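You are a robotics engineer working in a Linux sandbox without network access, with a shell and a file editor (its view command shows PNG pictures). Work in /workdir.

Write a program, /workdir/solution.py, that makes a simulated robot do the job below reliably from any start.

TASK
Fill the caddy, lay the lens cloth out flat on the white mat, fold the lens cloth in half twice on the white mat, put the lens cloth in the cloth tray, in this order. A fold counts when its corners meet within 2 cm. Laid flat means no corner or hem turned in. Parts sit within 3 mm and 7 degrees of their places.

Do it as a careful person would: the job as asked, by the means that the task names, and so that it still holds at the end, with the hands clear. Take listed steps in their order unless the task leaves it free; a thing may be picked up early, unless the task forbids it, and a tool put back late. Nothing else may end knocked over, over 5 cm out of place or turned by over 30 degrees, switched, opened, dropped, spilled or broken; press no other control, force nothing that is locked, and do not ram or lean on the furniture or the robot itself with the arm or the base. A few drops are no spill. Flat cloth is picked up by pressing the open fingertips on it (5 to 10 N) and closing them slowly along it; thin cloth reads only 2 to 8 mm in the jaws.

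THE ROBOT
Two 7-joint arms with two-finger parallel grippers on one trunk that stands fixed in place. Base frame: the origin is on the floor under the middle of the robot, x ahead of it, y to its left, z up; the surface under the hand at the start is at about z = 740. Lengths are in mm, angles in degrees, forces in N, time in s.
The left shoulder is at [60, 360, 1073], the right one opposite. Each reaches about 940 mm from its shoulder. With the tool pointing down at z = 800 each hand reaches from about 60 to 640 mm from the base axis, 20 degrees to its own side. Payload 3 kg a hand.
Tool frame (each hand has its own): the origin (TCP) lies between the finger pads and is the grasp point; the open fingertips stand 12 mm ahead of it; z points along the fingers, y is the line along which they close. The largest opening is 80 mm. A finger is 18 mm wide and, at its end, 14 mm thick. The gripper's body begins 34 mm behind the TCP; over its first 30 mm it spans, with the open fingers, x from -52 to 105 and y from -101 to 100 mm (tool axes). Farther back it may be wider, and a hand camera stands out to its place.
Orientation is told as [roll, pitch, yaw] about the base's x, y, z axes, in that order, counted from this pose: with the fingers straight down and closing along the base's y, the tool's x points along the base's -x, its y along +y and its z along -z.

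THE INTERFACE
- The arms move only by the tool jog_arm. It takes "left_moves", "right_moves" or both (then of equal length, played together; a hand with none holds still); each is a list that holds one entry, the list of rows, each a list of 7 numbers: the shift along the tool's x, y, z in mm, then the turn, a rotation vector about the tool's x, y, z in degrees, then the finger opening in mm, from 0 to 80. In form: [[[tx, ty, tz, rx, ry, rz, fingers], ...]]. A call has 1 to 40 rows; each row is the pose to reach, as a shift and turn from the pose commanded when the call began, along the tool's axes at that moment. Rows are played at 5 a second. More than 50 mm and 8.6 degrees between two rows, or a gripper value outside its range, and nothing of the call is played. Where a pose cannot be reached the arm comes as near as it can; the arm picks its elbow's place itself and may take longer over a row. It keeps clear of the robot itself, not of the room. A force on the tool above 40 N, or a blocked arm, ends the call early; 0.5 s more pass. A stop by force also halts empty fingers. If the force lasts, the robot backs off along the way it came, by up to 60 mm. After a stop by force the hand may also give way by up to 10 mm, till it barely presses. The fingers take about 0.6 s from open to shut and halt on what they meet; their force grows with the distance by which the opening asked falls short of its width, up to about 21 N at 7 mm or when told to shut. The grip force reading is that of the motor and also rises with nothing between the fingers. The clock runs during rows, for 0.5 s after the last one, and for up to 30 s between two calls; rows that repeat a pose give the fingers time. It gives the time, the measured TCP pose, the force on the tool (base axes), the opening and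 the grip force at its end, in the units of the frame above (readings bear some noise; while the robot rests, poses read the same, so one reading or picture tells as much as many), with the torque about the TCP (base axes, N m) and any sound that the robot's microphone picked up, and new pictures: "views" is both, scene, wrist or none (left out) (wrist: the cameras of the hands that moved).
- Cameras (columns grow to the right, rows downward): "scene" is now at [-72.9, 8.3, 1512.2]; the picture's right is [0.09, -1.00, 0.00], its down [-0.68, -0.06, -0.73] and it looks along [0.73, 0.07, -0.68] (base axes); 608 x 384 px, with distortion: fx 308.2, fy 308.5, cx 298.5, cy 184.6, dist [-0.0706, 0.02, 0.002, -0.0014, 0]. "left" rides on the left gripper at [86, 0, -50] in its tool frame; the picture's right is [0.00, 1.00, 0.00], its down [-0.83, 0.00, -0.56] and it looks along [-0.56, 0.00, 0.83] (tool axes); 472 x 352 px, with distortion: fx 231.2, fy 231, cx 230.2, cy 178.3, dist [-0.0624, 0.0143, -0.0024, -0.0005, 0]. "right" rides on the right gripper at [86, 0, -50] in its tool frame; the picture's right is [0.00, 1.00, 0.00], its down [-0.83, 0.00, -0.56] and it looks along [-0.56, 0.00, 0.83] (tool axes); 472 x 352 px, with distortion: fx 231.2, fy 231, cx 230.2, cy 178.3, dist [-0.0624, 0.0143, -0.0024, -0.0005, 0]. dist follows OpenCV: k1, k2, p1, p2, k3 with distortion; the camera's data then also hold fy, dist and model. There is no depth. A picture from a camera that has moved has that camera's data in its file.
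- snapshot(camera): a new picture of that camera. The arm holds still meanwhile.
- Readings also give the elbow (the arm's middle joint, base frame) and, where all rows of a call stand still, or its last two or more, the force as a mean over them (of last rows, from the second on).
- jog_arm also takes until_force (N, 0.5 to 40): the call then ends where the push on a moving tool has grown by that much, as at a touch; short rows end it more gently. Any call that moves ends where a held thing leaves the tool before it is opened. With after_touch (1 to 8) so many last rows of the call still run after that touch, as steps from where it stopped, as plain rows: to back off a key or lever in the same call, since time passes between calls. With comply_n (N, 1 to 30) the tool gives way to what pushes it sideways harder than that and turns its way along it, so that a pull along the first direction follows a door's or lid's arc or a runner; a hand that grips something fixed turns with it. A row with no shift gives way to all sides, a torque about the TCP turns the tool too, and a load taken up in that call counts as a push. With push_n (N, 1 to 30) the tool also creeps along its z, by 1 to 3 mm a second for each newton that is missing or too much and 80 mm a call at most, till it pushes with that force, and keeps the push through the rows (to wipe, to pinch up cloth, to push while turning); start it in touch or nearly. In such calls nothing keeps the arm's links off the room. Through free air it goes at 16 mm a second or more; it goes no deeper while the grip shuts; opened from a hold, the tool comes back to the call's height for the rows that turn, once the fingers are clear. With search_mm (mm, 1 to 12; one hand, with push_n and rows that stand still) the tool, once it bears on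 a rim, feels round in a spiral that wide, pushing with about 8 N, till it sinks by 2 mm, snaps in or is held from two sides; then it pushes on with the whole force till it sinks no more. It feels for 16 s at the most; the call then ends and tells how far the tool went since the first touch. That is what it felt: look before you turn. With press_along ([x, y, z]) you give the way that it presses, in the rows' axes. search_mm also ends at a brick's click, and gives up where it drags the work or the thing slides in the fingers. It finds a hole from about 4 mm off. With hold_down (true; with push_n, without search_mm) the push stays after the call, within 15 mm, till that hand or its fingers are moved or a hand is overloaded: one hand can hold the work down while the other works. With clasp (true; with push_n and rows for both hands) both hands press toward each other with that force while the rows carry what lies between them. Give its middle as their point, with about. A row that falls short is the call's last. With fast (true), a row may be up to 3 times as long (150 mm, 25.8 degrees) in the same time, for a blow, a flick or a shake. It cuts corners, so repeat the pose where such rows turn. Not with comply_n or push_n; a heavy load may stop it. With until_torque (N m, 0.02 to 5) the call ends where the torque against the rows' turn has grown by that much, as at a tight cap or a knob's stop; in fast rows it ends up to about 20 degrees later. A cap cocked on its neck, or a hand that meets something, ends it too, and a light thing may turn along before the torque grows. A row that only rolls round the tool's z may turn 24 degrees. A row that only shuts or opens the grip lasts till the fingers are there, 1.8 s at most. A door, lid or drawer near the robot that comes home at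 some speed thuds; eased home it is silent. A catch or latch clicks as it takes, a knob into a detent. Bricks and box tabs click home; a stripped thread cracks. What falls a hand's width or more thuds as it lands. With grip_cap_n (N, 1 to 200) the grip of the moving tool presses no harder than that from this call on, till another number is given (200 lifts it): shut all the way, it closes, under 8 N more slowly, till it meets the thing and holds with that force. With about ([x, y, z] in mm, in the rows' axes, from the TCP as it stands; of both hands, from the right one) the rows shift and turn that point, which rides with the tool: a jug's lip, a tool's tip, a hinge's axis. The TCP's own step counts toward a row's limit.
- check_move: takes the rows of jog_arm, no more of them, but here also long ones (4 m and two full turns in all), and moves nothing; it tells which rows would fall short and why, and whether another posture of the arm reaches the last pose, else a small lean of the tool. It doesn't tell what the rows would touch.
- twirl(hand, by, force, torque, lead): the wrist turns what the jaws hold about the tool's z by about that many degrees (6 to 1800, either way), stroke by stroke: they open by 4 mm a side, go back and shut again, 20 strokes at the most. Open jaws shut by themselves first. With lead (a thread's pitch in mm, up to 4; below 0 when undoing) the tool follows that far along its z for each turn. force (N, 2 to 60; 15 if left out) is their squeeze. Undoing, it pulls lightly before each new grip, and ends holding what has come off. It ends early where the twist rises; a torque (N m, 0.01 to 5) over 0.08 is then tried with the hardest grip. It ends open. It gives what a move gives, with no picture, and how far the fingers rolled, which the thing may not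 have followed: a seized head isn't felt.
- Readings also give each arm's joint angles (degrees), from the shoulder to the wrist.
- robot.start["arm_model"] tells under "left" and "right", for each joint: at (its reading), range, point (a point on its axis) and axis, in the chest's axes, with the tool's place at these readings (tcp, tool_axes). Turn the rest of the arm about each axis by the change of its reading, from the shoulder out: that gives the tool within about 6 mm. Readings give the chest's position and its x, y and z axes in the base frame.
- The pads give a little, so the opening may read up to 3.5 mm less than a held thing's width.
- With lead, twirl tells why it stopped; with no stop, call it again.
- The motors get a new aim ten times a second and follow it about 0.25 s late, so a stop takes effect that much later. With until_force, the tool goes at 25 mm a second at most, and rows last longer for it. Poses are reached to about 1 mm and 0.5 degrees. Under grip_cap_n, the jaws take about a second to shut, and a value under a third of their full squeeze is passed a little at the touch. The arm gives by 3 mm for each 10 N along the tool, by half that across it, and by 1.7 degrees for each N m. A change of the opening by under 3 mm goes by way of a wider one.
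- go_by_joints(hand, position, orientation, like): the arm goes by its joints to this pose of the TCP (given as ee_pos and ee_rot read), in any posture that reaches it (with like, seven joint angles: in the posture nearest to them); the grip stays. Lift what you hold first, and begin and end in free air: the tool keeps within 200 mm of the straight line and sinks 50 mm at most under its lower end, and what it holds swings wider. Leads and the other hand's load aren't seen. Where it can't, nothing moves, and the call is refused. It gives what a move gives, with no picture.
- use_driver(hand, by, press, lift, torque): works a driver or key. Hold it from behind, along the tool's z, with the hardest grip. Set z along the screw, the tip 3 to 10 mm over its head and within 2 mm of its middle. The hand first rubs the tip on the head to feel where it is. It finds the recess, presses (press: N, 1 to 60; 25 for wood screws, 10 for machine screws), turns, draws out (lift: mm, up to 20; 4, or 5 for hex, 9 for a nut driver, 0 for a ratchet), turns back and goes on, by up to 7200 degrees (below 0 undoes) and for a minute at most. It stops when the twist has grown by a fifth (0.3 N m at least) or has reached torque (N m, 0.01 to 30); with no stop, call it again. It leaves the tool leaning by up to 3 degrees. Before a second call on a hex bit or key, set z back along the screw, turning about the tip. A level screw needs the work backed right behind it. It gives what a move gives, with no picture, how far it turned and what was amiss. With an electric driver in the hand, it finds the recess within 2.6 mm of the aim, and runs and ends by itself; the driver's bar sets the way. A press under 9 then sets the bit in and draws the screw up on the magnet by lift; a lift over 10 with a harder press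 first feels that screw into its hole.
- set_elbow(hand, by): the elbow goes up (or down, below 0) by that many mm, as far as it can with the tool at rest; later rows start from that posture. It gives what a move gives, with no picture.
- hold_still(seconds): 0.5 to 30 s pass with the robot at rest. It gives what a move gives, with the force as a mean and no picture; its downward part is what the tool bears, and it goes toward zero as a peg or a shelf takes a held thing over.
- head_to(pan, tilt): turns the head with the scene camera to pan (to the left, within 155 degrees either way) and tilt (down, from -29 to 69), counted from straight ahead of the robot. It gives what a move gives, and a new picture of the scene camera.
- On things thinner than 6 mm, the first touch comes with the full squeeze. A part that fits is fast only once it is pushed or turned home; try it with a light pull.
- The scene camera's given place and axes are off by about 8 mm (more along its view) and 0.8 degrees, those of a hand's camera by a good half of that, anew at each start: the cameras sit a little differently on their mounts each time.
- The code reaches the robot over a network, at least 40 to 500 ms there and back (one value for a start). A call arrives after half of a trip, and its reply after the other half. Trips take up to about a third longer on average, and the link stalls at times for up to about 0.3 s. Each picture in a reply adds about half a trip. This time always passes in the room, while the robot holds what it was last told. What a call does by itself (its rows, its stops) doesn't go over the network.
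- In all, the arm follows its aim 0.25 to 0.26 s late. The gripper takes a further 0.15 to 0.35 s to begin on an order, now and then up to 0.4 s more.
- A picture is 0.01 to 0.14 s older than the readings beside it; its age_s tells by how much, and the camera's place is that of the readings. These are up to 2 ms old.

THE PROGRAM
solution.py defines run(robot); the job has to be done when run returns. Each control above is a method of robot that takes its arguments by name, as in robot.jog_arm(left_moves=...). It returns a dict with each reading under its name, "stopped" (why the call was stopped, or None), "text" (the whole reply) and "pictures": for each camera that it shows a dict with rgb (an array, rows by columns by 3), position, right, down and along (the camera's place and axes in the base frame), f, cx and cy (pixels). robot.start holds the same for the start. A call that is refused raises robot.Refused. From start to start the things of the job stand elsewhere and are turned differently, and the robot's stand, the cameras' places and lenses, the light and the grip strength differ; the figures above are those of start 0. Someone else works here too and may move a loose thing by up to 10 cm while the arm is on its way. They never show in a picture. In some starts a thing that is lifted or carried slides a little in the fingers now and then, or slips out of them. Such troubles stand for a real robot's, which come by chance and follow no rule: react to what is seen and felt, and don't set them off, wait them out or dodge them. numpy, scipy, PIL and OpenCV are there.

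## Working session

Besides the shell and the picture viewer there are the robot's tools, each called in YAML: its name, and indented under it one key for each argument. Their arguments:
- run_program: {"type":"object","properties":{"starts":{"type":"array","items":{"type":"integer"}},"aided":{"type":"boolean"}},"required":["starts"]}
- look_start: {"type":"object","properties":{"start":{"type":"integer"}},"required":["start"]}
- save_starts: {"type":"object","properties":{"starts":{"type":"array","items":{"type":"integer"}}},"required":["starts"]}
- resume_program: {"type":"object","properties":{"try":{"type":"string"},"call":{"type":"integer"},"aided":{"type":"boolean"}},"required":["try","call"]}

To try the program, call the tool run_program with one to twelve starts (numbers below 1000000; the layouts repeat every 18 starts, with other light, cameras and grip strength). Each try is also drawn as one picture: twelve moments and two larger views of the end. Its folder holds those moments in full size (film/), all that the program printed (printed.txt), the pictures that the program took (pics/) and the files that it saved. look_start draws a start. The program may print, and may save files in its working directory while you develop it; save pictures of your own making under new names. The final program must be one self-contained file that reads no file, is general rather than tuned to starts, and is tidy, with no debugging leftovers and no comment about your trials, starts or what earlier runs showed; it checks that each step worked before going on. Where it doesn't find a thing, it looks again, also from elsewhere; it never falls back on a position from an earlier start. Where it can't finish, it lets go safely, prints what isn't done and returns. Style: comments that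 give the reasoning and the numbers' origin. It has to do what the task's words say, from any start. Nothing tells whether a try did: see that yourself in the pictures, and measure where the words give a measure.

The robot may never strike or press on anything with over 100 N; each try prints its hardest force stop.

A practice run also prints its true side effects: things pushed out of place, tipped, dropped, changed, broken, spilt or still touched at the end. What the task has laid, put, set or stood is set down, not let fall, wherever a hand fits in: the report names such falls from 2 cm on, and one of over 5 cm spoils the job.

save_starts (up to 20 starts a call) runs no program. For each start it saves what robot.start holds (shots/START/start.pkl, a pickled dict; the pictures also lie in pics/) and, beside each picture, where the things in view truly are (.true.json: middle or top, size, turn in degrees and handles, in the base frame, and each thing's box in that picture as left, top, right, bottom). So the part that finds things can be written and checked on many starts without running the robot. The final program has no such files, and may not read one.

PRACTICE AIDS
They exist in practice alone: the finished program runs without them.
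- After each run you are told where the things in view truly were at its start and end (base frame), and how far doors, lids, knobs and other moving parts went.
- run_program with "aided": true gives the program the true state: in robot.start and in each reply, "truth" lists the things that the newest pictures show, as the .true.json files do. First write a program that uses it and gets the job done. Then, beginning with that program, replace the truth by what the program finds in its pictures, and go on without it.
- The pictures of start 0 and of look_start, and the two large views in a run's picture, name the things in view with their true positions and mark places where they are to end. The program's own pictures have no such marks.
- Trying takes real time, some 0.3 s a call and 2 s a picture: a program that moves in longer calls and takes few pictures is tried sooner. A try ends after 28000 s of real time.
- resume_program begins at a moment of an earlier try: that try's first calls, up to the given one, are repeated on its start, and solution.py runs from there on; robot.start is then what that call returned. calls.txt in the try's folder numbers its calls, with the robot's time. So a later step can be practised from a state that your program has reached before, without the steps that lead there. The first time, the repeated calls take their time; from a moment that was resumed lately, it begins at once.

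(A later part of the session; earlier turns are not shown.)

```bash
cd /workdir && cat src/60_caddy.py
```

```text
# ----------------------------------------------------------------------------------- filling the caddy

class Grip:
    """Where a held part is in the hand, in the tool's axes."""

    def __init__(self, part, view):
        tool_axes = axes(view.tool)
        self.part, self.place, self.axes = part, (part.place - view.tool[:3]) @ tool_axes, tool_axes.T @ part.axes
        self.place[1] = 0       # the jaws have centred it
        self.first = (self.place, self.axes, *self.fit(view))

    def placed(self, tool):
        return tool[:3] + axes(tool) @ self.place, axes(tool) @ self.axes

    def plumb(self, near, foot):
        """The pose close to near that stands the part upright with its foot at this place."""
        up = self.placed(near)[1][:, 2]
        upright = swing(unit(up[:2]) * np.degrees(np.arccos(min(up[2], 1)))) @ axes(near)
        return pose_of(foot - upright @ self.place, upright, near[3])

    def fit(self, view):
        """Between flat pads the part can only slide and swing in their plane."""
        tool, tool_axes = view.tool[:3], axes(view.tool)
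        ways = np.array([[0, 0, 1, 0, 0, 0], [0, 0, 0, *tool_axes[:, 1]], [*heading(view.tool[3]), 0, 0, 0, 0]])
        _, place, part_axes = nudged([view], self.part, *self.placed(view.tool), ways,
                                     spread((15, 1.5), (20, 2), (6, 1.5)), whole_match, tool)
        for size in (2.0, 0.6):
            _, place, part_axes = nudged([view], self.part, place, part_axes, ways, spread(*[(size, size / 4)] * 3),
                                         edge_match, tool)
        return (place - tool) @ tool_axes, tool_axes.T @ part_axes

    def update(self, view):
        """Follows a slip. A single fit is soft along the camera's view, so only its change since the grip counts,
        and only where that moves the outline plainly."""
        place, part_axes, fit_place, fit_axes = self.first
        new_place, new_axes = self.fit(view)
        tool, tool_axes = view.tool[:3], axes(view.tool)
        fits = [(tool + tool_axes @ p, tool_axes @ a) for p, a in ((fit_place, fit_axes), (new_place, new_axes))]
        before, after = (view.pixels(self.part.points @ a.T + p) for p, a in fits)
        old, new = (float(whole_match(view, *outline(view, self.part, *fit)[1:])) for fit in fits)
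        # Another background alone betters the fit by up to two thirds; after a true slip it is twice as good.
        if np.linalg.norm(after - before, axis=1).mean() > 6 and new > 1.9 * old:
            turn = new_axes @ fit_axes.T
            self.place, self.axes = new_place + turn @ (place - fit_place), turn @ part_axes


class Filling:
    """Stands the parts in their sockets, one by one."""

    CLEAR = TABLE + 128     # over the tallest thing, the blower in its socket, with 14 to spare
    SURE = 1.1              # right fits match 1.3 to 2.4, fits to the bare table under 0.8
    NEAR = 0.85             # will do where the part is expected, since a slight lean or a white ground costs so much

    def __init__(self, bench):
        self.bench, self.arms = bench, bench.arms
        self.parts, self.hand = make_parts(), "left"
        self.caddy = self.home = None       # home is where the caddy stood at first
        self.caddy_lost = False
        self.width = 0.0                    # of the part, across the planned grip

    def run(self):
        self.find_caddy(self.bench.first_views)
        for index, part in enumerate(self.parts):
            if not self.seated(index):
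                self.seek(part, self.bench.first_views, fallen=False)
        tries, checked = np.zeros(len(self.parts), int), True
        while not self.filled():
            # A lost part is looked for at once. One that has fallen or gives trouble waits for the others, which
            # leaves more room round it.
            _, index = min((-1 if part.place is None else tries[i] // 3 + part.lying, i)
                           for i, part in enumerate(self.parts) if not self.seated(i))
            tries[index] += 1
            if tries[index] > 20:
                raise Trouble(f"the {self.parts[index].name} is not in the caddy")
            if self.parts[index].place is None:
                self.search(index)
            elif self.parts[index].lying:
                self.stand_up(self.parts[index])
            else:
                self.transfer(index)
                checked = False
            if self.filled() and not checked:
                self.find_caddy([], self.caddy)
                checked = True
        self.bench.obstacles = self.obstacles(None)

    def filled(self):
        return all(self.seated(i) for i in range(len(self.parts)))

    # ---- looking

    def above(self, p):
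        """The pose raised till fingertips and palm pass over everything on the table."""
        return shifted(p, z=self.CLEAR - min(p[2] - TIP, palm_height(p)))

    def travel(self, goal, opening):
        here = self.arms.aim[self.hand]
        self.arms.go(self.hand, at_height(here, max(here[2], self.above(here)[2])), (goal, opening), rest=3)

    def look_at(self, xy, yaw=0.0, z=905.0):
        """A picture with xy in its middle, where the camera's axis meets things 25 tall."""
        back = 0.675 * (z + 50 - TABLE - 25) - 86
        self.travel(within_reach(self.hand, pose(xy - back * heading(yaw), z, yaw)), 80)
        return self.bench.look(self.hand)

    def sweep(self):
        """Pictures of the table round the caddy and the mat, for when a thing is not where it was."""
        aside = SIDE[self.hand] * np.array([0, 1.0])
        middle = self.bench.mat.middle + [-60, 0]
        for offset, yaw in ((300, 0), (100, -40), (500, 30), (300, -90), (-150, -30)):
            yield self.look_at(middle + offset * aside, yaw * SIDE[self.hand], 1000)

    def find_caddy(self, views, near=None):
        """Measures the caddy from above and sees which parts stand in it."""
        views = list(views)
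        for extra in itertools.chain([None], self.sweep()):
            views += [extra] if extra else []
            rough = find_caddy(views, self.bench.mat) if views else near
            if rough is None:
                continue
            view = self.look_at(rough.middle, z=925)
            inside = [self.seated(i) for i in range(len(self.parts))]
            hiding = [s for i, p in enumerate(self.parts) if inside[i]
                      for s in p.solids(lifted(rough.socket(i), Caddy.FLOOR), turned(np.eye(3), rough.turn).T)]
            caddy = self.measure_caddy(view, rough, 6 if rough is near else 18, hiding)
            if caddy is None:
                continue
            self.caddy, self.home = caddy, caddy.middle if self.home is None or rough is not near else self.home
            for index, part in enumerate(self.parts):
                if self.confirm(index, view):
                    part.place, part.axes = self.seat(index)
                elif inside[index]:
                    part.place = None
            return
        raise Trouble("the caddy was not found")

    def measure_caddy(self, view, rough, span, hiding):
        """The rims stand out by 0.11 to 0.19 where the fit is right, and by under 0.07 elsewhere. Parts in the
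        caddy hide and shade them, but then these show that it has stayed. None if it is not there."""
        caddy, contrast = fit_caddy(view, rough, span, hiding)
        if contrast > 0.085:
            return caddy
        stayed = any(self.seated(i) and self.confirm(i, view) for i in range(len(self.parts)))
        return self.caddy if stayed else None

    def ground(self, xy):
        return Caddy.RIM if self.caddy.covers(xy) else self.bench.ground(xy)

    def seek(self, part, views, fallen=True):
        """Looks for the part in these pictures, and notes where it is. Gives the match, or 0."""
        best = (self.SURE, None, None)
        for lying in (False, True)[:1 + fallen]:
            for spot in mark_spots(views, part, lying, self.bench.tray)[:4]:
                seeing = [v for v in views if v.tool is not None
                          and sample(v.mask("clear"), v.pixels(lifted([spot], TABLE + 30)))[0] > 0.5]
                seeing = sorted(seeing, key=lambda v: dist(v.place[:2], spot))[:2]
                for view, ground in itertools.product(seeing, {self.ground(spot), self.bench.ground(spot)}):
                    match, place, part_axes = fit_part(view, part, spot, ground, lying, span=18)
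                    # Standing and lying can look alike from one side, but not from two.
                    if fallen and match > best[0]:
                        match = np.mean([match_at(v, part, place, part_axes) for v in seeing])
                    if match > best[0] and not self.taken(part, place + part_axes[:, 2] * part.mark_height):
                        best = (match, place, part_axes)
        if best[1] is None:
            return 0.0
        _, part.place, part.axes = best
        return best[0]

    def taken(self, part, place):
        """Whether a find is only another part that is known to stand there."""
        return any(p is not part and p.place is not None and dist(p.place[:2], place[:2]) < 24 for p in self.parts)

    def search(self, index):
        """Looks at the part's socket, under the hand and round the table, and makes sure of a find from two sides."""
        part, here = self.parts[index], self.arms.aim[self.hand][:2]
        match, part.place, part.axes = fit_leaning(self.two_views(self.caddy.socket(index)), part, *self.seat(index))
        if match > 1.25 and not self.taken(part, part.place + part.axes[:, 2] * part.mark_height):
            if part.lean < 4 and part.place[2] < Caddy.FLOOR + 3:
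                part.place, part.axes = self.seat(index)
            return
        for view in itertools.chain((self.look_at(here, z=980) for _ in range(1)), self.sweep()):
            if self.seek(part, [view]):
                views = self.two_views(part.place + part.axes[:, 2] * part.height / 2)
                if self.seek(part, views) > 1.25:
                    if part.lying:
                        part.place, part.axes = fit_propped(views, part)
                    return
        part.place = None
        raise Trouble(f"the {part.name} was not found")

    def two_views(self, point):
        return [self.look_at(point[:2], azimuth(outward(self.hand, point)) + turn, 920) for turn in (-50, 40)]

    def refit(self, part, view, span=12.0):
        """Fits the part anew near where it was, and gives the match."""
        mark = (part.place + part.mark_height * part.axes[:, 2])[:2]
        match, place, part_axes = fit_part(view, part, mark, self.ground(mark), part.lying, span)
        if match > self.NEAR:
            part.place, part.axes = place, part_axes
        return match

    def review(self, view):
        """Brings the places of all loose parts up to date: one that has moved must not get in the hand's way.
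        Gives those that the picture should show and does not."""
        loose = [p for i, p in enumerate(self.parts) if p.place is not None and not self.seated(i) and p.level]
        shown = [p for p in loose if sample(view.mask("clear"), view.pixels(p.skin()[::5])).mean() > 0.8]
        return [p for p in shown if not self.still_there(p, view) and self.seek(p, [view], p.lying) < 1.25]

    def still_there(self, part, view):
        """A weak match, as of a white cap against the mat, will do if it has the part where it was."""
        before, match = part.place, self.refit(part, view)
        return match > (self.NEAR if dist(part.place, before) < 5 else 1.25)

    def seated(self, index):
        part = self.parts[index]
        return (part.place is not None and part.upright and self.caddy is not None and dist(part.place[:2], self.caddy.socket(index)) < 3
                and abs(part.place[2] - Caddy.FLOOR) < 3)

    def confirm(self, index, view):
        """Tells whether the picture shows the part down in its socket, rather than on the rim or not at all."""
        part, (socket, upright) = self.parts[index], self.seat(index)
        down, up = (nudged([view], part, socket + [0, 0, z], upright, np.eye(6)[:3], spread((1, 1), (1, 1), (2, 1)),
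                           whole_match, socket) for z in (0, Caddy.RIM - Caddy.FLOOR))
        # A part in its socket matches 1.3 to 1.9, an empty socket under 0.75.
        return down[0] > max(up[0], 0.95)

    # ---- planning

    def obstacles(self, part):
        return np.concatenate([self.caddy.skin()] + [p.skin() for p in self.parts
                                                     if p is not part and p.place is not None])

    def worth(self, p, opening, obstacles):
        """How good a gripping pose is: room round the hand first, then reach. Below 0 it will not do."""
        near = obstacles[np.linalg.norm(obstacles[:, :2] - p[:2], axis=1) < 190]
        gaps = [hand_gap(shifted(p, z=z), opening, near) for z in (0, 15, 30, 50)] if len(near) else []
        gap, reach = min(gaps + [palm_height(p) - MAT_TOP]), spare_reach(self.hand, p)
        gap = min(gap, WORK_AREA[1][0] - palm_corners(p)[:, 0].max())
        if gap < 2 or reach < 6 or yaw_room(self.hand, p) < 0:
            return min(gap - 2, reach - 6, yaw_room(self.hand, p)) - 50
        return min(gap, 12) + min(reach, 30) / 4

    def plan(self, index):
        """Gives the pose and the opening for taking the part, and notes the pose for setting it down.

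        The hand may lean about the line along which it closes, by the same angle in both; the part stays upright.
        """
        part, obstacles = self.parts[index], self.obstacles(self.parts[index])

        def best(foot, askew, yaws, lean, opening, near_yaw):
            poses = [tipped(pose(foot, foot[2] + part.grip, yaw, lean * heading(yaw)), foot, unit(part.axes[:2, 2]), askew)
                     for yaw in yaws]
            return max(((self.worth(p, opening, obstacles) - 0.01 * abs(p[3] - near_yaw), p) for p in poses),
                       key=lambda c: c[0])

        any_yaw, both_ends = np.arange(-225, 226, 15), np.array([-360, -180, 0, 180])
        plans = []
        for (across, width), lean in itertools.product(zip((0, 90), part.widths), (0, 10, 20, 30, -10, -20)):
            put_yaws, take_yaws = (any_yaw if part.is_round else turn + across + both_ends
                                   for turn in (self.caddy.turn, azimuth(part.axes[:, 0])))
            put_worth, put = best(self.seat(index)[0], 0, put_yaws, lean, width + 10, 0)
            for room in (18, 10):
                take_worth, take = best(part.place, part.lean, take_yaws, lean, width + room, put[3])
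                # A plain, wide-open grip on the broad faces is worth a few mm of room.
                plain = 0.3 * room - 0.15 * abs(lean) - 0.1 * across
                plans.append((put_worth + take_worth + plain, take, put, width + room, width))
        _, take, self.put, opening, self.width = max(plans, key=lambda p: p[0])
        return take, opening

    def route(self, part, take, put):
        """The way for carrying: as low as clears all things, round them if need be, so that little can come of a
        slip. It leaves 17 under the foot, since a part may slide that far down in the fingers."""
        obstacles, radius = self.obstacles(part), np.linalg.norm(part.points[:, :2], axis=1).max()
        detours = [(0, 0)] + list(itertools.product((-70, -130), (0, -70, 70)))
        for foot, detour in itertools.product(np.arange(Caddy.RIM + 18, self.CLEAR + 12, 12), detours):
            start, end = (at_height(p, foot + part.grip) for p in (take, put))
            via = shifted(end, *detour)
            via[3:] += (start - end)[3:] * dist(via[:2], end[:2]) / (dist(via[:2], end[:2]) + dist(via[:2], start[:2]))
            way = np.concatenate([np.linspace(start, via, 16), np.linspace(via, end, 8)])
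            tall = obstacles[obstacles[:, 2] > foot - 17, :2]
            gaps = np.array([(hand_gap(p, self.width, obstacles),
                              np.linalg.norm(tall - p[:2], axis=1).min(initial=99) - radius) for p in way])
            if np.all(gaps.min(0) >= np.minimum(10, gaps[[0, -1]].min(0) - 1)):
                break
        return [start, via, end]

    def free_spot(self, part, poses_at):
        """The best of the poses that poses_at gives for spots on the mat."""
        obstacles = self.obstacles(part)
        spots = self.bench.mat.middle + spread((60, 60), (60, 60)) + [-30, 40 * SIDE[self.hand]]
        return max((p for xy in spots for p in poses_at(xy)), key=lambda p: self.worth(p, 80, obstacles)
                   + min(np.linalg.norm(obstacles[:, :2] - p[:2], axis=1).min(), 130) / 10)

    # ---- doing

    def approach(self, part, plan):
        """Brings the open hand down round the part. plan gives the pose for that and the opening, from the part's
        place as last seen. Tells whether the part is there as planned."""
        arms, hand, upright = self.arms, self.hand, part.upright
        # The part may have been moved meanwhile, so the aim is taken from straight above it.
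        for attempt in range(5):
            take, opening = plan()
            if attempt and dist(arms.aim[hand][:2], take[:2]) < 15 and dist(arms.aim[hand][3:], take[3:]) < 12:
                break
            self.travel(self.above(take), opening)
            if part in self.review(self.bench.look(hand)) or part.upright != upright:
                part.place = None
                return False
        before = shifted(take, *(45 * (np.array([0, 0, 1]) if part.lying else part.axes[:, 2])))
        arms.go(hand, (self.above(before), opening), before, step=25)
        if not arms.go(hand, take, step=5, rest=3, until_force=8):
            self.let_go(part, opening)
            return False
        seen = part.place
        if upright and (self.refit(part, self.bench.look(hand), 6) < self.NEAR or dist(part.place, seen) > 5):
            self.let_go(part, opening)
            return False
        take[:2] += (part.place - seen)[:2]
        if dist(arms.measured(hand)[:2], take[:2]) > 1.5:
            arms.trim(hand, take)
        arms.grip({hand: 0}, rows=2)
        if not self.holds():
            self.let_go(part, opening)
        return part.place is not None

    def let_go(self, part, opening):
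        """Opens the hand and raises it. Where the part is now has to be seen anew."""
        self.arms.grip({self.hand: opening}, rows=2)
        here = self.arms.aim[self.hand]
        self.arms.go(self.hand, at_height(here, max(here[2], self.above(here)[2])), step=30, rest=2)
        part.place = None

    def transfer(self, index):
        """One try at taking the part to its socket. Whatever comes of it, the hand ends empty."""
        part, arms, hand = self.parts[index], self.arms, self.hand
        if not self.approach(part, lambda: self.plan(index)):
            return
        grip, take = Grip(part, self.bench.look(hand)), arms.aim[hand]
        way = self.route(part, take, self.put)
        if not part.upright:
            way.insert(0, shifted(take, *(16 * part.axes[:, 2])))
        way.append(at_height(way[-1], Caddy.RIM + 18 + part.grip))
        seated = arms.go(hand, *way, step=30, rest=3) and self.holds() and self.insert(index, grip)
        if not seated and self.holds():
            arms.go(hand, *way[::-1], at_height(take, take[2] + 20), step=25)
            arms.go(hand, shifted(take, z=-4), step=4, until_force=3)
        self.let_go(part, self.width + 10)
        if seated and self.confirm(index, self.bench.look(hand)):
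            part.place, part.axes = self.seat(index)
        if self.caddy_lost:
            self.caddy_lost = False
            self.find_caddy([], self.caddy)

    def stand_up(self, part):
        """One try at standing a fallen part on a free spot of the mat.

        The hand takes it leaning 21 degrees toward the foot and swings on by 90; in both poses the palm just clears
        the table. Where that first pose can't be had, the part is only laid down a better way round.
        """
        arms, hand, height = self.arms, self.hand, 46.0

        def plan():
            skin = (part.skin() - part.place) @ part.axes
            across = skin[abs(skin[:, 2] - height) < 9] @ part.axes.T[:, :2] @ left_of(part.axes[:2, 2])
            self.width, spot = np.ptp(across), part.place + height * part.axes[:, 2]
            opening, footward = min(self.width + 22, 80), azimuth(-part.axes[:2, 2])
            low = max(spot[2], self.ground(spot) + 16)
            poses = [within_reach(hand, pose(spot, low, footward + turn)) for turn in (-360, -180, 0, 180)]
            poses += [pose(spot, low, footward + turn, 21 * heading(footward)) for turn in (-360, 0)]
            worths = np.array([self.worth(p, opening, self.obstacles(part)) for p in poses])
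            worths[4:] += 30 if part.level else -999
            self.standing = worths.argmax() > 3
            return poses[worths.argmax()], opening

        if not self.approach(part, plan):
            return
        take = arms.aim[hand]

        def poses_at(xy):
            out = azimuth(outward(hand, xy))
            if self.standing:
                return [pose(xy, MAT_TOP + height, yaw, -69 * heading(yaw))
                        for yaw in out - SIDE[hand] * np.array([175, 150, 125])]
            return [pose(xy, take[2] - self.ground(take) + MAT_TOP, out + turn, turned(take[4:], out + turn - take[3]))
                    for turn in SIDE[hand] * np.array([45, -135])]

        put = self.free_spot(part, poses_at)
        level = pose(put, 0, put[3], turned(take[4:], put[3] - take[3]))
        if arms.go(hand, self.above(take), self.above(level), self.above(put), shifted(put, z=18), step=30):
            arms.go(hand, shifted(put, z=-6), step=3, until_force=2.5)
        opening = min(self.width + 22, 80)
        arms.grip({hand: opening}, rows=2)
        if self.standing:
            # Back along the fingers first, or the palm would catch the part's top.
            back = shifted(arms.aim[hand], *(-45 * axes(put)[:, 2]))
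            arms.go(hand, back, self.above(back), self.above(pose(put, 0, put[3])), step=30)
        self.let_go(part, opening)

    def holds(self):
        # The pads give by up to 3.5.
        return self.width - 6 < self.arms.width(self.hand) < self.width + 4

    def insert(self, index, grip):
        """Lowers the held part into its socket. Tells whether it stands on the socket's floor.

        The sockets leave 1 mm a side, no more than the arm's own play. So the foot goes in tilted, with its low
        edge well inside the rim; the slanting edge then centres it as a chamfer would.
        """
        part, arms, hand = self.parts[index], self.arms, self.hand
        for tilt, inside, press in ((13, 3.0, 0.3), (15, 4.0, 1.5), (15, 5.0, 3.0)):
            view = self.bench.look(hand)
            grip.update(view)
            hiding = part.solids(*grip.placed(view.tool))
            hiding += [s for i, p in enumerate(self.parts) if self.seated(i) for s in p.solids(p.place, p.axes)]
            caddy = self.measure_caddy(view, self.caddy, 6, hiding)
            if caddy is None:
                self.caddy_lost = True
                return False
            self.move_caddy(caddy)
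            socket, clear = lifted(self.caddy.socket(index), Caddy.RIM), arms.aim[hand]
            level = grip.plumb(clear, socket)
            if not part.is_round:
                level[3] += wrap(self.caddy.turn - azimuth(grip.placed(level)[1][:, 0]), 180)
                level = grip.plumb(level, socket)
            toward, edge, dip = self.entry(part, grip, level, tilt)

            def stage(back, depth, angle):
                # The tilted flank overhangs the foot's edge; back counts from the flank at the rim's height.
                back += max(depth, 0) * np.tan(np.radians(angle))
                return shifted(tipped(level, edge, toward, angle), *(-back * toward), -depth)

            deep = Caddy.RIM - Caddy.FLOOR
            arms.go(hand, stage(inside, -10, tilt), stage(inside, -3, tilt), step=8, turn=5, rest=1)
            arms.go(hand, stage(inside, 1.5, tilt), stage(-press, 2.5, tilt), stage(-press, dip + 1.5, tilt),
                    stage(-press, dip + 3, 0), stage(0, deep + 4, 0), step=2, turn=2, until_force=7)
            if not self.holds():
                return False
            # After a slide in the fingers the floor comes that much earlier than reckoned, but the rim comes 15.
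            if arms.measured(hand)[2] < level[2] - deep + 5:
                return True
            arms.go(hand, shifted(arms.aim[hand], z=12), clear, step=8, turn=5, rest=3)
        return False

    def entry(self, part, grip, level, tilt):
        """The way to tilt the part that leaves most room: that direction, the foot's lowest point, and how deep
        this gets before the foot's sides meet the rim. A box goes in corner first."""
        obstacles, (place, part_axes) = self.obstacles(part), grip.placed(level)
        foot = part.points[part.points[:, 2] == 0] @ part_axes.T + place
        tall = obstacles[obstacles[:, 2] > Caddy.RIM + 5]

        def room(toward):
            p = tipped(level, foot[np.argmax(foot[:, :2] @ toward)], toward, tilt)
            beside = cdist(part.skin(*grip.placed(p))[::3], tall[::3]).min() if len(tall) else 10
            # The foot may nudge the caddy a little that way, which had best be toward where it stood.
            homeward = np.clip(toward @ (self.home - self.caddy.middle), -2, 2)
            # The part can swing between the pads, but has to follow a tilt across them.
            across = abs(toward @ axes(level)[:2, 1])
            return self.worth(p, self.width, obstacles) + min(beside, 10) + 1.5 * homeward + 8 * across

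        toward = max(heading(level[3] + (np.arange(0, 360, 30) if part.is_round else np.arange(45, 360, 90))).T,
                     key=room)
        dip = np.sin(np.radians(tilt)) * np.abs(part.points[part.points[:, 2] == 0, 1]).max()
        return toward, foot[np.argmax(foot[:, :2] @ toward)], dip

    def move_caddy(self, caddy):
        """Notes the caddy's new place; what stands in it has gone along."""
        inside = [i for i in range(len(self.parts)) if self.seated(i)]
        self.caddy = caddy
        for i in inside:
            self.parts[i].place, self.parts[i].axes = self.seat(i)

    def seat(self, index):
        return lifted(self.caddy.socket(index), Caddy.FLOOR), turned(np.eye(3), self.caddy.turn).T
```

```bash
cd /workdir && cat dev/b2.py dev/c2.py dev/full.py dev/mk.sh dev/fl.py; tail -12 runs/095_start42/calls.txt | cut -c1-400; cat runs/095_start42/printed.txt | tail
```

```text
_CAP[0]=1560
def ab(b,tag,full=False,cam='scene'):
    v=b.look(cam); t=truth_of({'truth':v.truth},'lens cloth')
    if not t: return log('AB',tag,'no truth')
    c=np.array(t['own_corners'],float)
    log(f'AB {tag} #{v.shot} c{_CLOCK[1]} {_CLOCK[0]:.0f}s x',c[:,0].astype(int).tolist(),'y',c[:,1].astype(int).tolist(),'z',(c[:,2]-742).astype(int).tolist(),'max',round(cdist(c,c).max()),*[f"{h[0]} w{b.arms.width(h)}" for h in HANDS if full])
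_oc=open_corner
def open_corner(view,corner,facing,z):
    r=_oc(view,corner,facing,z); t=truth_of({'truth':view.truth},'lens cloth')
    if t and r:
        c=np.array(t['own_corners'],float); l=turned(c[:,:2]-corner,45-facing)
        log(f'TOP shot {view.shot} c{_CLOCK[1]} corner {corner.round(1).tolist()} facing {facing:.1f} ground {z-3} i{c[:,2].argmax()} x',l[:,0].round().astype(int).tolist(),'y',l[:,1].round().astype(int).tolist(),'z',(c[:,2]-z+3).astype(int).tolist(),'max',round(cdist(c,c).max()),'est',round(cdist([r[0]],r[1]).max()),round(cdist(r[1],r[1]).max()))
    return r
def uneven(arms,h):
    p=arms.aim[h]; tip,across=TIP*axes(p)[:,2],unit(axes(p)[:2,1])
    return (np.cross(tip,arms.force(h))/1000-arms.torque(h))[:2]@left_of(across)
_pu=Handling.push; _U=[]
def _pu2(self,h,*a):
    _pu(self,h,*a); _U.append(f'{uneven(self.arms,h):+.2f}')
Handling.push=_pu2
_pe=Handling.press_evenly
def _pe2(self,h,*a):
    _U.clear(); _pe(self,h,*a); log('  EVEN',h,*_U,'F',self.arms.force(h)[2])
Handling.press_evenly=_pe2
_cs=Handling.close_slowly
def _cs2(self,hands,o,**k):
    if not k: log('  BEFORE',*[f'{h[0]} {uneven(self.arms,h):+.2f} F{self.arms.force(h)[2]}' for h in hands],f'{_CLOCK[0]:.0f}s')
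    _cs(self,hands,o,**k)
Handling.close_slowly=_cs2
_lr=Folding.lay_ridge; _IN=[False]
def _lr2(self,*a):
    self.bench.look(OTHER[self.near_hand]); ab(self.bench,'pinched',True); _IN[0]=True
    try: _lr(self,*a)
    finally: _IN[0]=False
    log(f'  laid {_CLOCK[0]:.0f}s')
Folding.lay_ridge=_lr2
_tg=Handling.together
def _tg2(self,*a,**k):
    _tg(self,*a,**k)
    if _IN[0] and self.holding and k.get('turn')==4: self.bench.look(OTHER[self.near_hand]); ab(self.bench,'hang' if len(a)==1 else 'down',True)
Handling.together=_tg2

_le=layer_edges
def layer_edges(*a):
    r=_le(*a); log('edges',r.round(1).tolist()); return r
def run(robot):
    b=begin(robot)
    try:
        b.survey(); Filling(b).run(); log('filled',f'c{_CLOCK[1]} {_CLOCK[0]:.0f}s real {time.time()-_T0:.0f}')
        keep(dict(obstacles=b.obstacles,tray=(b.tray.middle,b.tray.turn)),'bench')
        Folding(b).run(); log(f'DONE c{_CLOCK[1]} {_CLOCK[0]:.0f}s')
        b.park(*HANDS)
    except (Trouble,Mishap,robot.Refused) as e: log('TROUBLE',e); print('TROUBLE',e); b.look('left'); b.look('right'); b.look('scene')
    finally: save_all(b); log('real',round(time.time()-_T0))
#!/bin/bash
cd /workdir; cat $(ls src/*.py | grep -v 99_) dev/dbg.py dev/log.py "$@" > solution.py; python3 -c "import py_compile;py_compile.compile('solution.py',doraise=True)" && python3 -m pyflakes solution.py 2>/dev/null | head
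import sys,re,glob
for f in sorted(glob.glob(f'/workdir/runs/{sys.argv[1]}*/log.txt')):
    print('==',f.split('/')[-2]); on=False; out=[]
    for l in open(f):
        l=l.strip()
        if '> fold_first' in l: on=True
        if '> gather' in l or '> take_hem' in l:
            if on: out.append(l)
            on=False
        if 'MISHAP' in l or (on and re.match(r'EVEN|BEFORE|AB (pinched|down)|\[.*SEE|TOP|edges|>|.*!!',l)):
            l=l.replace(', ',',').replace('edges ','e').replace(' hems 3','').replace(' hems 0','').replace('left','l').replace('right','r'); l=re.sub(r' sides.*max',' max',l); l=re.sub(r' top.*|corner.*ground \S+| c\d+(?=\])| shot(?= \d)','',l)
            out.append(l[:150])
    print('\n'.join(out))
90 197.1 s snapshot
91 203.1 s jog_arm
92 203.5 s snapshot
93 206.6 s jog_arm
94 209.9 s jog_arm
95 212.1 s jog_arm
96 218.4 s jog_arm
97 225.9 s jog_arm
98 227.4 s jog_arm
99 228.3 s snapshot
100 228.9 s snapshot
101 229.6 s snapshot
TROUBLE row 1 steps farther than a row can; nothing moved
```

```bash
cd /workdir && tail -14 runs/095_start42/joints.txt | cut -c1-330; echo; tail -22 runs/095_start42/log.txt | cut -c1-260; ls runs/095_start42; cat dev/log.py | head -80
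```

```text
79 173 jog_ ([808, 421, 833], [-17, 55, 18, 72, -18, 56, 5]) ([400, -650, 1052], [22, -32, -58, 138, -30, 63, -17])
80 175 jog_ ([808, 421, 880], [-18, 51, 19, 72, -17, 60, 4]) ([400, -650, 1052], [22, -32, -58, 138, -30, 63, -17])
81 178 jog_ ([772, 458, 921], [-29, 42, 27, 83, -21, 60, -42]) ([400, -650, 1052], [22, -32, -58, 138, -30, 63, -17])
83 182 jog_ ([773, 385, 920], [-12, 39, 13, 85, -10, 57, 48]) ([400, -650, 1052], [22, -31, -58, 138, -30, 63, -17])
85 187 jog_ ([715, 423, 980], [-26, 26, 23, 99, -12, 58, 2]) ([400, -650, 1052], [22, -31, -58, 138, -30, 63, -17])
87 192 jog_ ([723, 417, 921], [-30, 33, 28, 99, -19, 53, -42]) ([400, -650, 1052], [22, -31, -58, 138, -30, 63, -17])
89 197 jog_ ([718, 344, 920], [-12, 29, 15, 101, -9, 50, 48]) ([400, -650, 1052], [22, -31, -58, 138, -30, 63, -17])
91 203 jog_ ([760, 362, 882], [9, 44, -6, 82, -17, 64, 119]) ([400, -650, 1052], [22, -31, -58, 138, -30, 63, -17])
93 207 jog_ ([760, 364, 804], [11, 51, -10, 82, -15, 56, 119]) ([400, -650, 1052], [22, -31, -58, 138, -30, 63, -17])
94 210 jog_ ([758, 364, 758], [14, 56, -13, 80, -11, 52, 118]) ([400, -650, 1052], [22, -31, -58, 138, -30, 63, -17])
95 212 jog_ ([758, 364, 758], [14, 56, -13, 80, -11, 52, 118]) ([400, -650, 1052], [22, -31, -58, 138, -30, 63, -17])
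96 218 jog_ ([699, 296, 880], [-1, 38, 11, 90, -16, 69, -39]) ([400, -650, 1052], [22, -31, -58, 138, -30, 63, -17])
97 226 jog_ ([650, 239, 904], [-56, 42, 65, 133, -164, 42, -48]) ([400, -651, 1051], [22, -31, -58, 138, -30, 63, -17])
98 227 jog_ ([651, 240, 899], [-62, 53, 70, 133, -164, 46, -60]) ([399, -650, 1051], [22, -31, -58, 138, -30, 63, -17])

[171s c78] !! jog_arm stopped: stopped in row 18 (left hand): the held thing left the tool; the commanded pose is now the measured one
TROUBLE row 1 steps farther than a row can; nothing moved
real 257
all.pkl
calls.txt
film
film.png
joints.txt
log.txt
pics
printed.txt
solution.py

_LOG=open('log.txt','w')
def log(*a):
    print(*a,file=_LOG); _LOG.flush()
def fmt(v):
    if isinstance(v,np.ndarray): return str(np.round(v,1).tolist()) if v.size<=12 else f'<{v.shape}>'
    if isinstance(v,(float,np.floating)): return f'{v:.2f}'
    if isinstance(v,(list,tuple)): return '('+', '.join(fmt(x) for x in v[:8])+')'
    if isinstance(v,dict): return '{'+', '.join(f'{k}:{fmt(x)}' for k,x in v.items())+'}'
    if hasattr(v,'name'): return str(v.name)
    return str(v)[:60]
_CLOCK=[0,0]; _CAP=[2700,1e9]; _JOINTS=open('joints.txt','w')
def trace(cls,*names):
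    for n in names:
        def mk(f,n=n):
            def g(self,*a,**k):
                r=f(self,*a,**k); log(f'[{_CLOCK[0]:.0f}s c{_CLOCK[1]}] {n}{fmt(a)} -> {fmt(r)}'); return r
            return g
        setattr(cls,n,mk(getattr(cls,n)))
class Spy:
    def __init__(s,r): s._r=r; s.start=r.start; s.Refused=r.Refused; s.last=None
    def __getattr__(s,n):
        f=getattr(s._r,n)
        def g(**k):
            global _T0
            r=f(**k); _CLOCK[1]+=1; s.last=r
            if _CLOCK[1]==1: _T0=time.time()
            if isinstance(r,dict) and 'clock' in r:
                _CLOCK[0]=r['clock']
                if n!='snapshot': print(_CLOCK[1],round(r['clock']),n[:4],*[(np.round(r[h+'_ee_pos']).astype(int).tolist(),np.round(r[h+'_joint angles']).astype(int).tolist()) for h in HANDS],file=_JOINTS,flush=True)
                if time.time()-_T0>_CAP[0] or r['clock']>_CAP[1]: _CAP[0]=_CAP[1]=1e9; raise Trouble('dev time cap')
                if r.get('stopped') and 'as much as was asked' not in str(r['stopped']) : log(f'[{r["clock"]:.0f}s c{_CLOCK[1]}] !! {n} stopped: {r["stopped"]}')
                if r.get('sound'): log('   sound',r['sound'])
            return r
        return g
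_look=Bench.look; _SHOTS=[]
def _look2(self,name):
    v=_look(self,name); r=self.robot.last
    _SHOTS.append(dict(name=name,pic=r['pictures'][name],tool=v.tool,opening=v.opening,truth=r.get('truth'),clock=_CLOCK[0],call=_CLOCK[1]))
    v.shot=len(_SHOTS)-1; v.truth=r.get('truth'); return v
Bench.look=_look2
def save_all(bench):
    keep(dict(shots=_SHOTS,mounts=bench.mounts,whites=bench.whites,mat=bench.mat and (bench.mat.middle,bench.mat.turn,bench.mat.side)),'all')
```

```bash
cd /workdir && python3 dev/fl.py 094 | cut -c1-170 | head -150; ls old; diff old/src_0615/85_fold.py src/85_fold.py | head -220
```

```text
== 094_start37
> fold_first c177
[488s] SEE 48 a0.474 at [660,-218] t-0 [140,279] blunt 13  TRUE [[726,-357],[728,-355],[726,-80],[724,-82]] max 277
> fold_second c189
e[[1.5,0.5],[1.5,0.5]]
e[[1.5,0.5],[1.5,0.5]]
e[[0.5,0.0],[-8.0,-8.5]]
e[[1.0,0.5],[-9.0,-9.5]]
e[[0.5,0.0],[-7.5,-8.0]]
AB pinched c220 x [727,736,729,717] y [-335,-335,-92,-94] z [3,3,1,2] max 243 l w7.4 r w2.4
[584s] SEE 56 a0.246 at [662,-158] t-4 [143,144] blunt 14  TRUE [[737,-107],[739,-99],[734,-93],[731,-97]] max 14
> stow c229
TOP 57 c231  i3 x [4,6,0,-3] y [-9,-1,4,0] z [1,1,1,3] max 14
> slide_tray c234
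[630s] SEE 61 a0.246 at [662,-158] t-5 [143,144] blunt 16  TRUE [[737,-107],[739,-99],[734,-93],[731,-97]] max 14
[665s] SEE 62 a0.236 at [669,-515] t-39 [143,146] blunt 19  TRUE [[667,-418],[662,-417],[652,-421],[656,-426]] max 15
TOP 63 c257  i3 x [5,3,-6,-8] y [-4,1,6,0] z [1,1,2,3] max 15
TOP 64 c265  i3 x [9,7,-2,-3] y [-3,2,6,1] z [1,1,2,3] max 14
TOP 65 c273  i3 x [14,12,3,1] y [-3,1,6,0] z [1,1,2,3] max 14
[720s] SEE 67 a0.238 at [675,-504] t-40 [142,145] blunt 21  TRUE [[673,-410],[669,-407],[661,-410],[665,-414]] max 12
> slide_tray c284
== 094_start38
> fold_first c179
[420s] SEE 49 a0.481 at [660,83] t-0 [140,280] blunt 12  TRUE [[726,222],[726,-56],[727,-57],[727,219]] max 279
> fold_second c191
e[[-1.5,-1.0],[-1.5,-1.0]]
e[[1.5,0.5],[1.5,0.5]]
e[[1.0,-0.5],[-24.0,-22.0]]
AB pinched c213 x [736,732,727,724] y [197,-34,-29,194] z [1,1,2,2] max 231 l w2.6 r w8.2
[493s] SEE 55 a0.242 at [662,133] t5 [140,153] blunt 28  TRUE [[724,209],[693,204],[693,192],[724,193]] max 35
> stow c223
TOP 56 c225  i3 x [4,-27,-28,3] y [2,0,-12,-14] z [1,1,1,2] max 35
TOP 57 c233  i3 x [1,-30,-28,-9] y [5,2,-12,-5] z [1,1,1,3] max 34
TOP 58 c241  i3 x [0,-31,-28,-14] y [5,2,-12,-1] z [1,1,1,3] max 33
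> slide_tray c244
[558s] SEE 62 a0.241 at [661,138] t7 [141,153] blunt 23  TRUE [[719,212],[689,206],[693,192],[706,204]] max 33
[589s] SEE 63 a0.240 at [670,-222] t-31 [156,138] blunt 24  TRUE [[643,-127],[627,-157],[642,-145],[639,-139]] max 34
TOP 64 c267  i3 x [2,-32,-14,-10] y [2,0,-6,-1] z [1,1,1,2] max 34
[596s] SEE 66 a0.240 at [669,-222] t-31 [156,138] blunt 22  TRUE [[643,-127],[627,-157],[642,-145],[639,-139]] max 34
> slide_tray c272
== 094_start39
MISHAP c156 in take_hem: stopped in row 3 (l hand): the held thing l the tool; the commanded pose is now the measured one [14.4,14.4]
> fold_first c291
[672s] SEE 71 a0.475 at [655,176] t-0 [139,286] blunt 23  TRUE [[723,318],[726,306],[700,32],[716,46]] max 287
> fold_second c303
e[[2.5,3.0],[2.5,3.0]]
e[[0.0,-1.5],[0.0,-1.5]]
e[[-4.0,-2.5],[-23.5,-23.5]]
MISHAP c327 in fold_second: the cloth is not in the fingers [1.9,0.1]
[734s] SEE 75 a0.423 at [657,173] t-7 [142,259] blunt 17 hems 1  TRUE [[740,283],[742,278],[713,46],[706,56]] max 239
> take_hem c332
MISHAP c391 in hold_neighbours: the cloth is not in the fingers [0.1,1.9]
== 094_start40
MISHAP c144 in take_hem: stopped in row 4 (l hand): the held thing l the tool; the commanded pose is now the measured one [12.6,14.3]
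> fold_first c234
[546s] SEE 60 a0.472 at [653,177] t-1 [137,286] blunt 21  TRUE [[701,31],[710,47],[717,317],[723,306]] max 287
> fold_second c246
e[[-1.5,-0.5],[-1.5,-0.5]]
e[[0.5,0.0],[0.5,0.0]]
e[[-5.5,-4.5],[-19.5,-22.5]]
e[[-6.5,-5.0],[-26.0,-29.5]]
AB pinched c276 x [722,720,704,714] y [62,78,299,294] z [1,11,4,1] max 238 l w2.0 r w2.4
[624s] SEE 67 a0.250 at [650,233] t4 [143,151] blunt 26  TRUE [[716,311],[713,301],[702,282],[707,296]] max 33
> stow c285
TOP 68 c287  i2 x [4,0,-12,-6] y [3,-7,-25,-11] z [2,1,7,3] max 33
TOP 69 c295  i2 x [5,0,-4,-5] y [3,-7,-12,-7] z [2,1,7,3] max 19
TOP 70 c303  i2 x [5,0,-3,-4] y [3,-7,-9,-6] z [2,1,7,3] max 15
> slide_tray c306
[683s] SEE 74 a0.238 at [650,236] t2 [143,143] blunt 27  TRUE [[717,311],[713,301],[710,299],[709,302]] max 15
[710s] SEE 75 a0.238 at [662,-116] t-21 [148,148] blunt 32  TRUE [[626,-23],[636,-25],[625,-40],[625,-38]] max 20
TOP 76 c328  i2 x [3,5,-13,-11] y [3,-7,-2,-1] z [1,1,9,3] max 20
TOP 77 c336  i2 x [13,15,-2,-1] y [3,-8,-2,-1] z [1,1,8,3] max 19
TOP 78 c344  i2 x [21,22,6,6] y [3,-8,-3,-1] z [1,1,8,3] max 18
[754s] SEE 80 a0.244 at [669,-92] t-21 [149,150] blunt 31  TRUE [[636,1],[646,-1],[636,-15],[635,-13]] max 19
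> slide_tray c355
== 094_start41
MISHAP c103 in take_lowest: the cloth is not in the fingers [2.8,0.0]
> fold_first c188
[466s] SEE 52 a0.483 at [658,181] t-0 [139,281] blunt 11  TRUE [[723,42],[725,43],[725,321],[723,317]] max 279
> fold_second c200
e[[-0.5,-1.0],[-0.5,-1.0]]
e[[1.0,1.0],[1.0,1.0]]
e[[0.5,0.5],[-10.5,-11.5]]
e[[1.0,0.5],[-12.5,-13.5]]
AB pinched c227 x [723,736,729,716] y [63,68,307,307] z [1,1,1,2] max 244 l w3.1 r w5.8
[551s] SEE 59 a0.241 at [661,238] t-2 [141,145] blunt 14  TRUE [[725,295],[733,302],[727,306],[720,303]] max 13
> stow c236
TOP 60 c238  i3 x [-2,6,0,-7] y [-6,1,5,2] z [1,2,1,3] max 13
TOP 61 c246  i3 x [-2,6,1,0] y [-6,0,5,-1] z [1,1,2,3] max 11
> slide_tray c249
[600s] SEE 65 a0.238 at [662,238] t-4 [140,145] blunt 12  TRUE [[725,295],[733,301],[728,306],[727,300]] max 11
[633s] SEE 66 a0.234 at [655,-128] t-29 [143,139] blunt 12  TRUE [[631,-35],[628,-34],[623,-36],[628,-40]] max 8
TOP 67 c271  i3 x [3,2,-2,-3] y [-1,2,6,-1] z [1,2,2,4] max 8
[641s] SEE 69 a0.235 at [655,-128] t-30 [144,139] blunt 13  TRUE [[631,-35],[628,-34],[623,-36],[628,-40]] max 8
> slide_tray c276
== 094_start42
> fold_first c204
[540s] SEE 60 a0.480 at [655,178] t-2 [145,289] blunt 24  TRUE [[689,33],[723,50],[723,323],[721,304]] max 292
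> take_hem c216
MISHAP c247 in take_hem: stopped in row 9 (r hand): the arm was blocked; the commanded pose is now the measured one [2.4,1.7]
== 094_start43
> fold_first c192
[443s] SEE 54 a0.483 at [658,181] t0 [142,280] blunt 12  TRUE [[724,41],[723,48],[723,320],[724,318]] max 279
> fold_second c204
e[[0.0,0.5],[0.0,0.5]]
e[[0.0,0.0],[0.0,0.0]]
e[[-0.5,-1.0],[-17.5,-16.5]]
AB pinched c227 x [731,716,718,730] y [65,69,304,302] z [1,2,3,5] max 239 l w2.4 r w5.8
[510s] SEE 60 a0.241 at [652,229] t4 [143,145] blunt 23  TRUE [[716,296],[711,290],[715,301],[716,304]] max 15
> stow c236
TOP 61 c238  i2 x [-1,-6,-1,0] y [-6,-11,-1,2] z [2,1,6,5] max 15
> slide_tray c241
[542s] SEE 65 a0.242 at [652,229] t4 [145,146] blunt 25  TRUE [[716,296],[711,290],[715,301],[716,304]] max 15
[574s] SEE 66 a0.233 at [654,-128] t-27 [145,140] blunt 27  TRUE [[623,-34],[625,-36],[621,-41],[617,-36]] max 9
TOP 67 c263  i2 x [4,3,-3,-1] y [1,-2,0,6] z [3,2,6,5] max 9
[582s] SEE 69 a0.233 at [653,-128] t-27 [146,140] blunt 27  TRUE [[623,-34],[625,-36],[621,-41],[617,-36]] max 9
> slide_tray c268
== 094_start44
MISHAP c165 in hold_neighbours: the cloth is not in the fingers [0.0,1.7]
> fold_first c260
[583s] SEE 69 a0.486 at [659,82] t-1 [142,281] blunt 8  TRUE [[724,219],[724,-53],[723,-57],[725,219]] max 276
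> fold_second c272
e[[0.5,-0.5],[0.5,-0.5]]
e[[0.5,0.0],[0.5,0.0]]
e[[-0.5,-1.0],[-10.0,-11.0]]
e[[-1.0,-1.0],[-13.0,-13.5]]
e[[-1.5,-1.5],[-14.0,-15.0]]
AB pinched c306 x [712,712,729,726] y [198,-37,-37,200] z [5,2,5,11] max 238 l w3.2 r w1.8
[674s] SEE 77 a0.231 at [654,131] t1 [140,143] blunt 26  TRUE [[706,198],[710,199],[717,198],[714,201]] max 14
> stow c315
TOP 78 c317  i3 x [-13,-9,-2,-5] y [-3,-2,-3,0] z [10,1,1,14] max 14
> slide_tray c321
[707s] SEE 82 a0.233 at [653,130] t2 [141,143] blunt 28  TRUE [[706,198],[710,199],[717,198],[714,201]] max 14
[738s] SEE 83 a0.216 at [668,-230] t-34 [148,139] blunt 27  TRUE [[651,-145],[655,-138],[656,-136],[648,-138]] max 12
TOP 84 c343  i3 x [-4,4,7,1] y [-3,-2,-2,3] z [9,1,2,11] max 12
[746s] SEE 86 a0.217 at [669,-229] t-34 [148,140] blunt 29  TRUE [[651,-145],[655,-138],[656,-136],[648,-138]] max 12
> slide_tray c348
== 094_start45
> fold_first c216
[508s] SEE 62 a0.471 at [658,179] t-1 [140,283] blunt 15  TRUE [[716,38],[722,42],[725,320],[726,310]] max 282
> fold_second c228
e[[2.0,0.0],[2.0,0.0]]
e[[4.0,3.5],[-0.5,0.0]]
e[[3.5,2.5],[-13.0,-15.0]]
e[[3.5,3.0],[-13.0,-15.0]]
e[[3.5,2.5],[-15.5,-18.0]]
AB pinched c259 x [718,729,734,722] y [58,60,300,292] z [2,1,1,2] max 243 l w2.3 r w1.7
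[595s] SEE 70 a0.231 at [658,240] t0 [134,146] blunt 18  TRUE [[696,298],[703,304],[726,310],[715,307]] max 32
> stow c268
TOP 71 c270  i3 x [-27,-20,3,-8] y [-9,-3,3,0] z [1,1,1,2] max 32
src_0015
src_0200
src_0440
src_0520
src_0615
src_1800
src_1930
src_1945
14a15
>     PATIENCE = 2000.0   # seconds; enough to spread and fold the cloth five times over
20a22
>         self.entry = -self.wall                     # and the way that the cloth has come into it
35c37
<         for _ in range(50):
---
>         while self.arms.reply["clock"] < self.PATIENCE:
47a50,59
>     def spread(self, shape):
>         """A tray that stands beside the mat would be in the way, so it is emptied and put back first."""
>         if self.home is None:
>             return super().spread(shape)
>         if not self.on_mat(shape):
>             self.gather(shape)
>             self.put_down()
>         self.return_tray()
>         return self.place
> 
56c68,70
<         return self.on_mat(shape) and shape.is_oblong((130, 268), (154, 292), 0.9) and abs(shape.turn) < 12
---
>         """Layers that are out of line make the strip longer than the cloth's side, and blunt its corners."""
>         return (self.on_mat(shape) and shape.is_oblong((133, 268), (150, 285), 0.9) and shape.blunt() < 20
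>                 and abs(shape.turn) < 12)
59c73,75
<         return self.on_mat(shape) and shape.is_oblong(130, 158, 0.85) and abs(shape.turn) < 20
---
>         """The lower half's corners may be hidden, but if it lies askew, the outline is off a quarter's size."""
>         return (self.on_mat(shape) and shape.is_oblong(136, 151, 0.85) and abs(shape.turn) < 20
>                 and self.corners_meet(shape, -45 * SIDE[self.tray_hand], MAT_TOP, strokes=2))
62c78,79
<         return self.bench.tray.beyond(shape.rim).max() < 8 and shape.is_oblong(120, 172, 0.78)
---
>         return (self.bench.tray.beyond(shape.rim).max() < 8 and shape.is_oblong(120, 172, 0.78)
>                 and self.corners_meet(shape, self.entry + 180, TRAY_FLOOR))
91c108,113
<         self.pinch(takes, opening=62)
---
>         # Should the fold go wrong, its upper hem is as good as one that has trailed, and it opens out by that.
>         self.trailed, self.layings = self.FAR, 0
>         self.come_down(takes, 62, short=5)
>         for hand, take in takes.items():
>             self.press_evenly(hand, take, 7.5)
>         self.close_slowly(HANDS, [*range(58, 0, -4), 0, 0, 0])
101a124
>         self.trailed = None
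133,134c156,157
<             bare = min(lower - upper)
<             if bare > OVER[0] + 1 or not tries_left:
---
>             bare = lower - upper
>             if bare.min() > 11 or bare.max() > 19 or not tries_left:
136c159,161
<             self.press(far, at(far, upper.min() - 9, 2), 7, (bare - OVER[0] - 7) * ahead)
---
>             # About 5 of the stroke are lost before the hem follows.
>             self.press_evenly(far, at(far, upper.min() - 9, 2), 7)
>             self.stroke(far, (bare.mean() - 18) * ahead, 7)
138,139c163,164
<         # Leaning by 11, the far fingertips touch with one edge, and their last 2 mm stand over the upper hem.
<         takes = {near: at(near, crease + 5, 38), far: at(far, min(upper.max() + OVER[0], lower.min() - 2), -OVER[1])}
---
>         # Leaning by 18, the far fingertips touch with one edge, and their last 6 mm stand clear over the upper hem.
>         takes = {near: at(near, crease + 5, 38), far: at(far, min(upper.max() + 11, lower.min() - 2), -18)}
142c167
<         self.press(far, takes[far], 7)
---
>         self.press_evenly(far, takes[far], 7)
151c176
<         # 4 mm more between the hands draw the ridge straight.
---
>         # 4 mm more between the hands draw the ridge straight; the far hand stands up to leave room for its palm.
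153c178
<         upright = {near: 0.0, far: np.r_[0, 0, 0, 0, (OVER[1] - 10) * ahead]}
---
>         upright = {near: 0.0, far: np.r_[0, 0, 0, 0, 8 * ahead]}
157,158c182,184
<     def smooth_top(self, shape, facing, ground):
<         """Strokes the top layer's open corner, which points about that way, onto the corners under it."""
---
>     def corners_meet(self, shape, facing, ground, strokes=0):
>         """Checks the open corner, which points about that way, from close by. A top layer that has fallen short is
>         stroked toward the corners under it, so many times at most."""
166c192
<         for _ in range(3):
---
>         for strokes_left in range(strokes, -1, -1):
168,173c194,204
<             top, goal = top_corner(self.bench.look(hand), corner, facing, ground)
<             stroke = self.touching(hand, top - 30 * out, [look[3], *self.far_yaws(hand, top)], ground + 10)
<             if dist(top, goal) < 7 or stroke is None:
<                 return
<             self.come_down({hand: stroke}, 10, short=12)
<             self.press(hand, stroke, 3, goal - top)
---
>             seen = open_corner(self.bench.look(hand), corner, facing, ground + 3)
>             if seen is None or cdist(seen[1], seen[1]).max() > 18:
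>                 return False
>             top, tips = seen
>             short = cdist([top], tips).max()
>             start = self.touching(hand, top - 30 * out, [look[3], *self.far_yaws(hand, top)], ground + 10)
>             if not (strokes_left and 14 < short < 45) or start is None:
>                 return short < 20
>             self.come_down({hand: start}, 10, short=12)
>             self.press(hand, start, 3)
>             self.stroke(hand, tips.mean(0) - 5 * out - top, 3)
189d219
<         self.smooth_top(shape, -45 * SIDE[hand], MAT_TOP)
196c226
<         if not self.is_quartered(shape):
---
>         if not shape.is_oblong(120, 165, 0.8):
204,206c234,236
<         entry = tray.turn + 45 + 90 * round((azimuth(tray.middle - grip) - tray.turn - 45) / 90)
<         end = tray.middle + (dist(grip, shape.middle) + 3) * heading(entry)
<         self.carry({hand: self.towing(grip, facing, end, entry)}, step=20, turn=6, rest=1)
---
>         self.entry = tray.turn + 45 + 90 * round((azimuth(tray.middle - grip) - tray.turn - 45) / 90)
>         end = tray.middle + (dist(grip, shape.middle) + 3) * heading(self.entry)
>         self.carry({hand: self.towing(grip, facing, end)}, step=20, turn=6, rest=1)
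210,211d239
<         if self.is_stowed(shape := self.find(tray.middle)):
<             self.smooth_top(shape, entry + 180, TRAY_FLOOR)
219c247
<     def towing(self, grip, facing, end, entry):
---
>     def towing(self, grip, facing, end):
222c250
<         points = grip, grip + 20 * heading(facing), end - 0.6 * dist(grip, end) * heading(entry), end
---
>         points = grip, grip + 20 * heading(facing), end - 0.6 * dist(grip, end) * heading(self.entry), end
```

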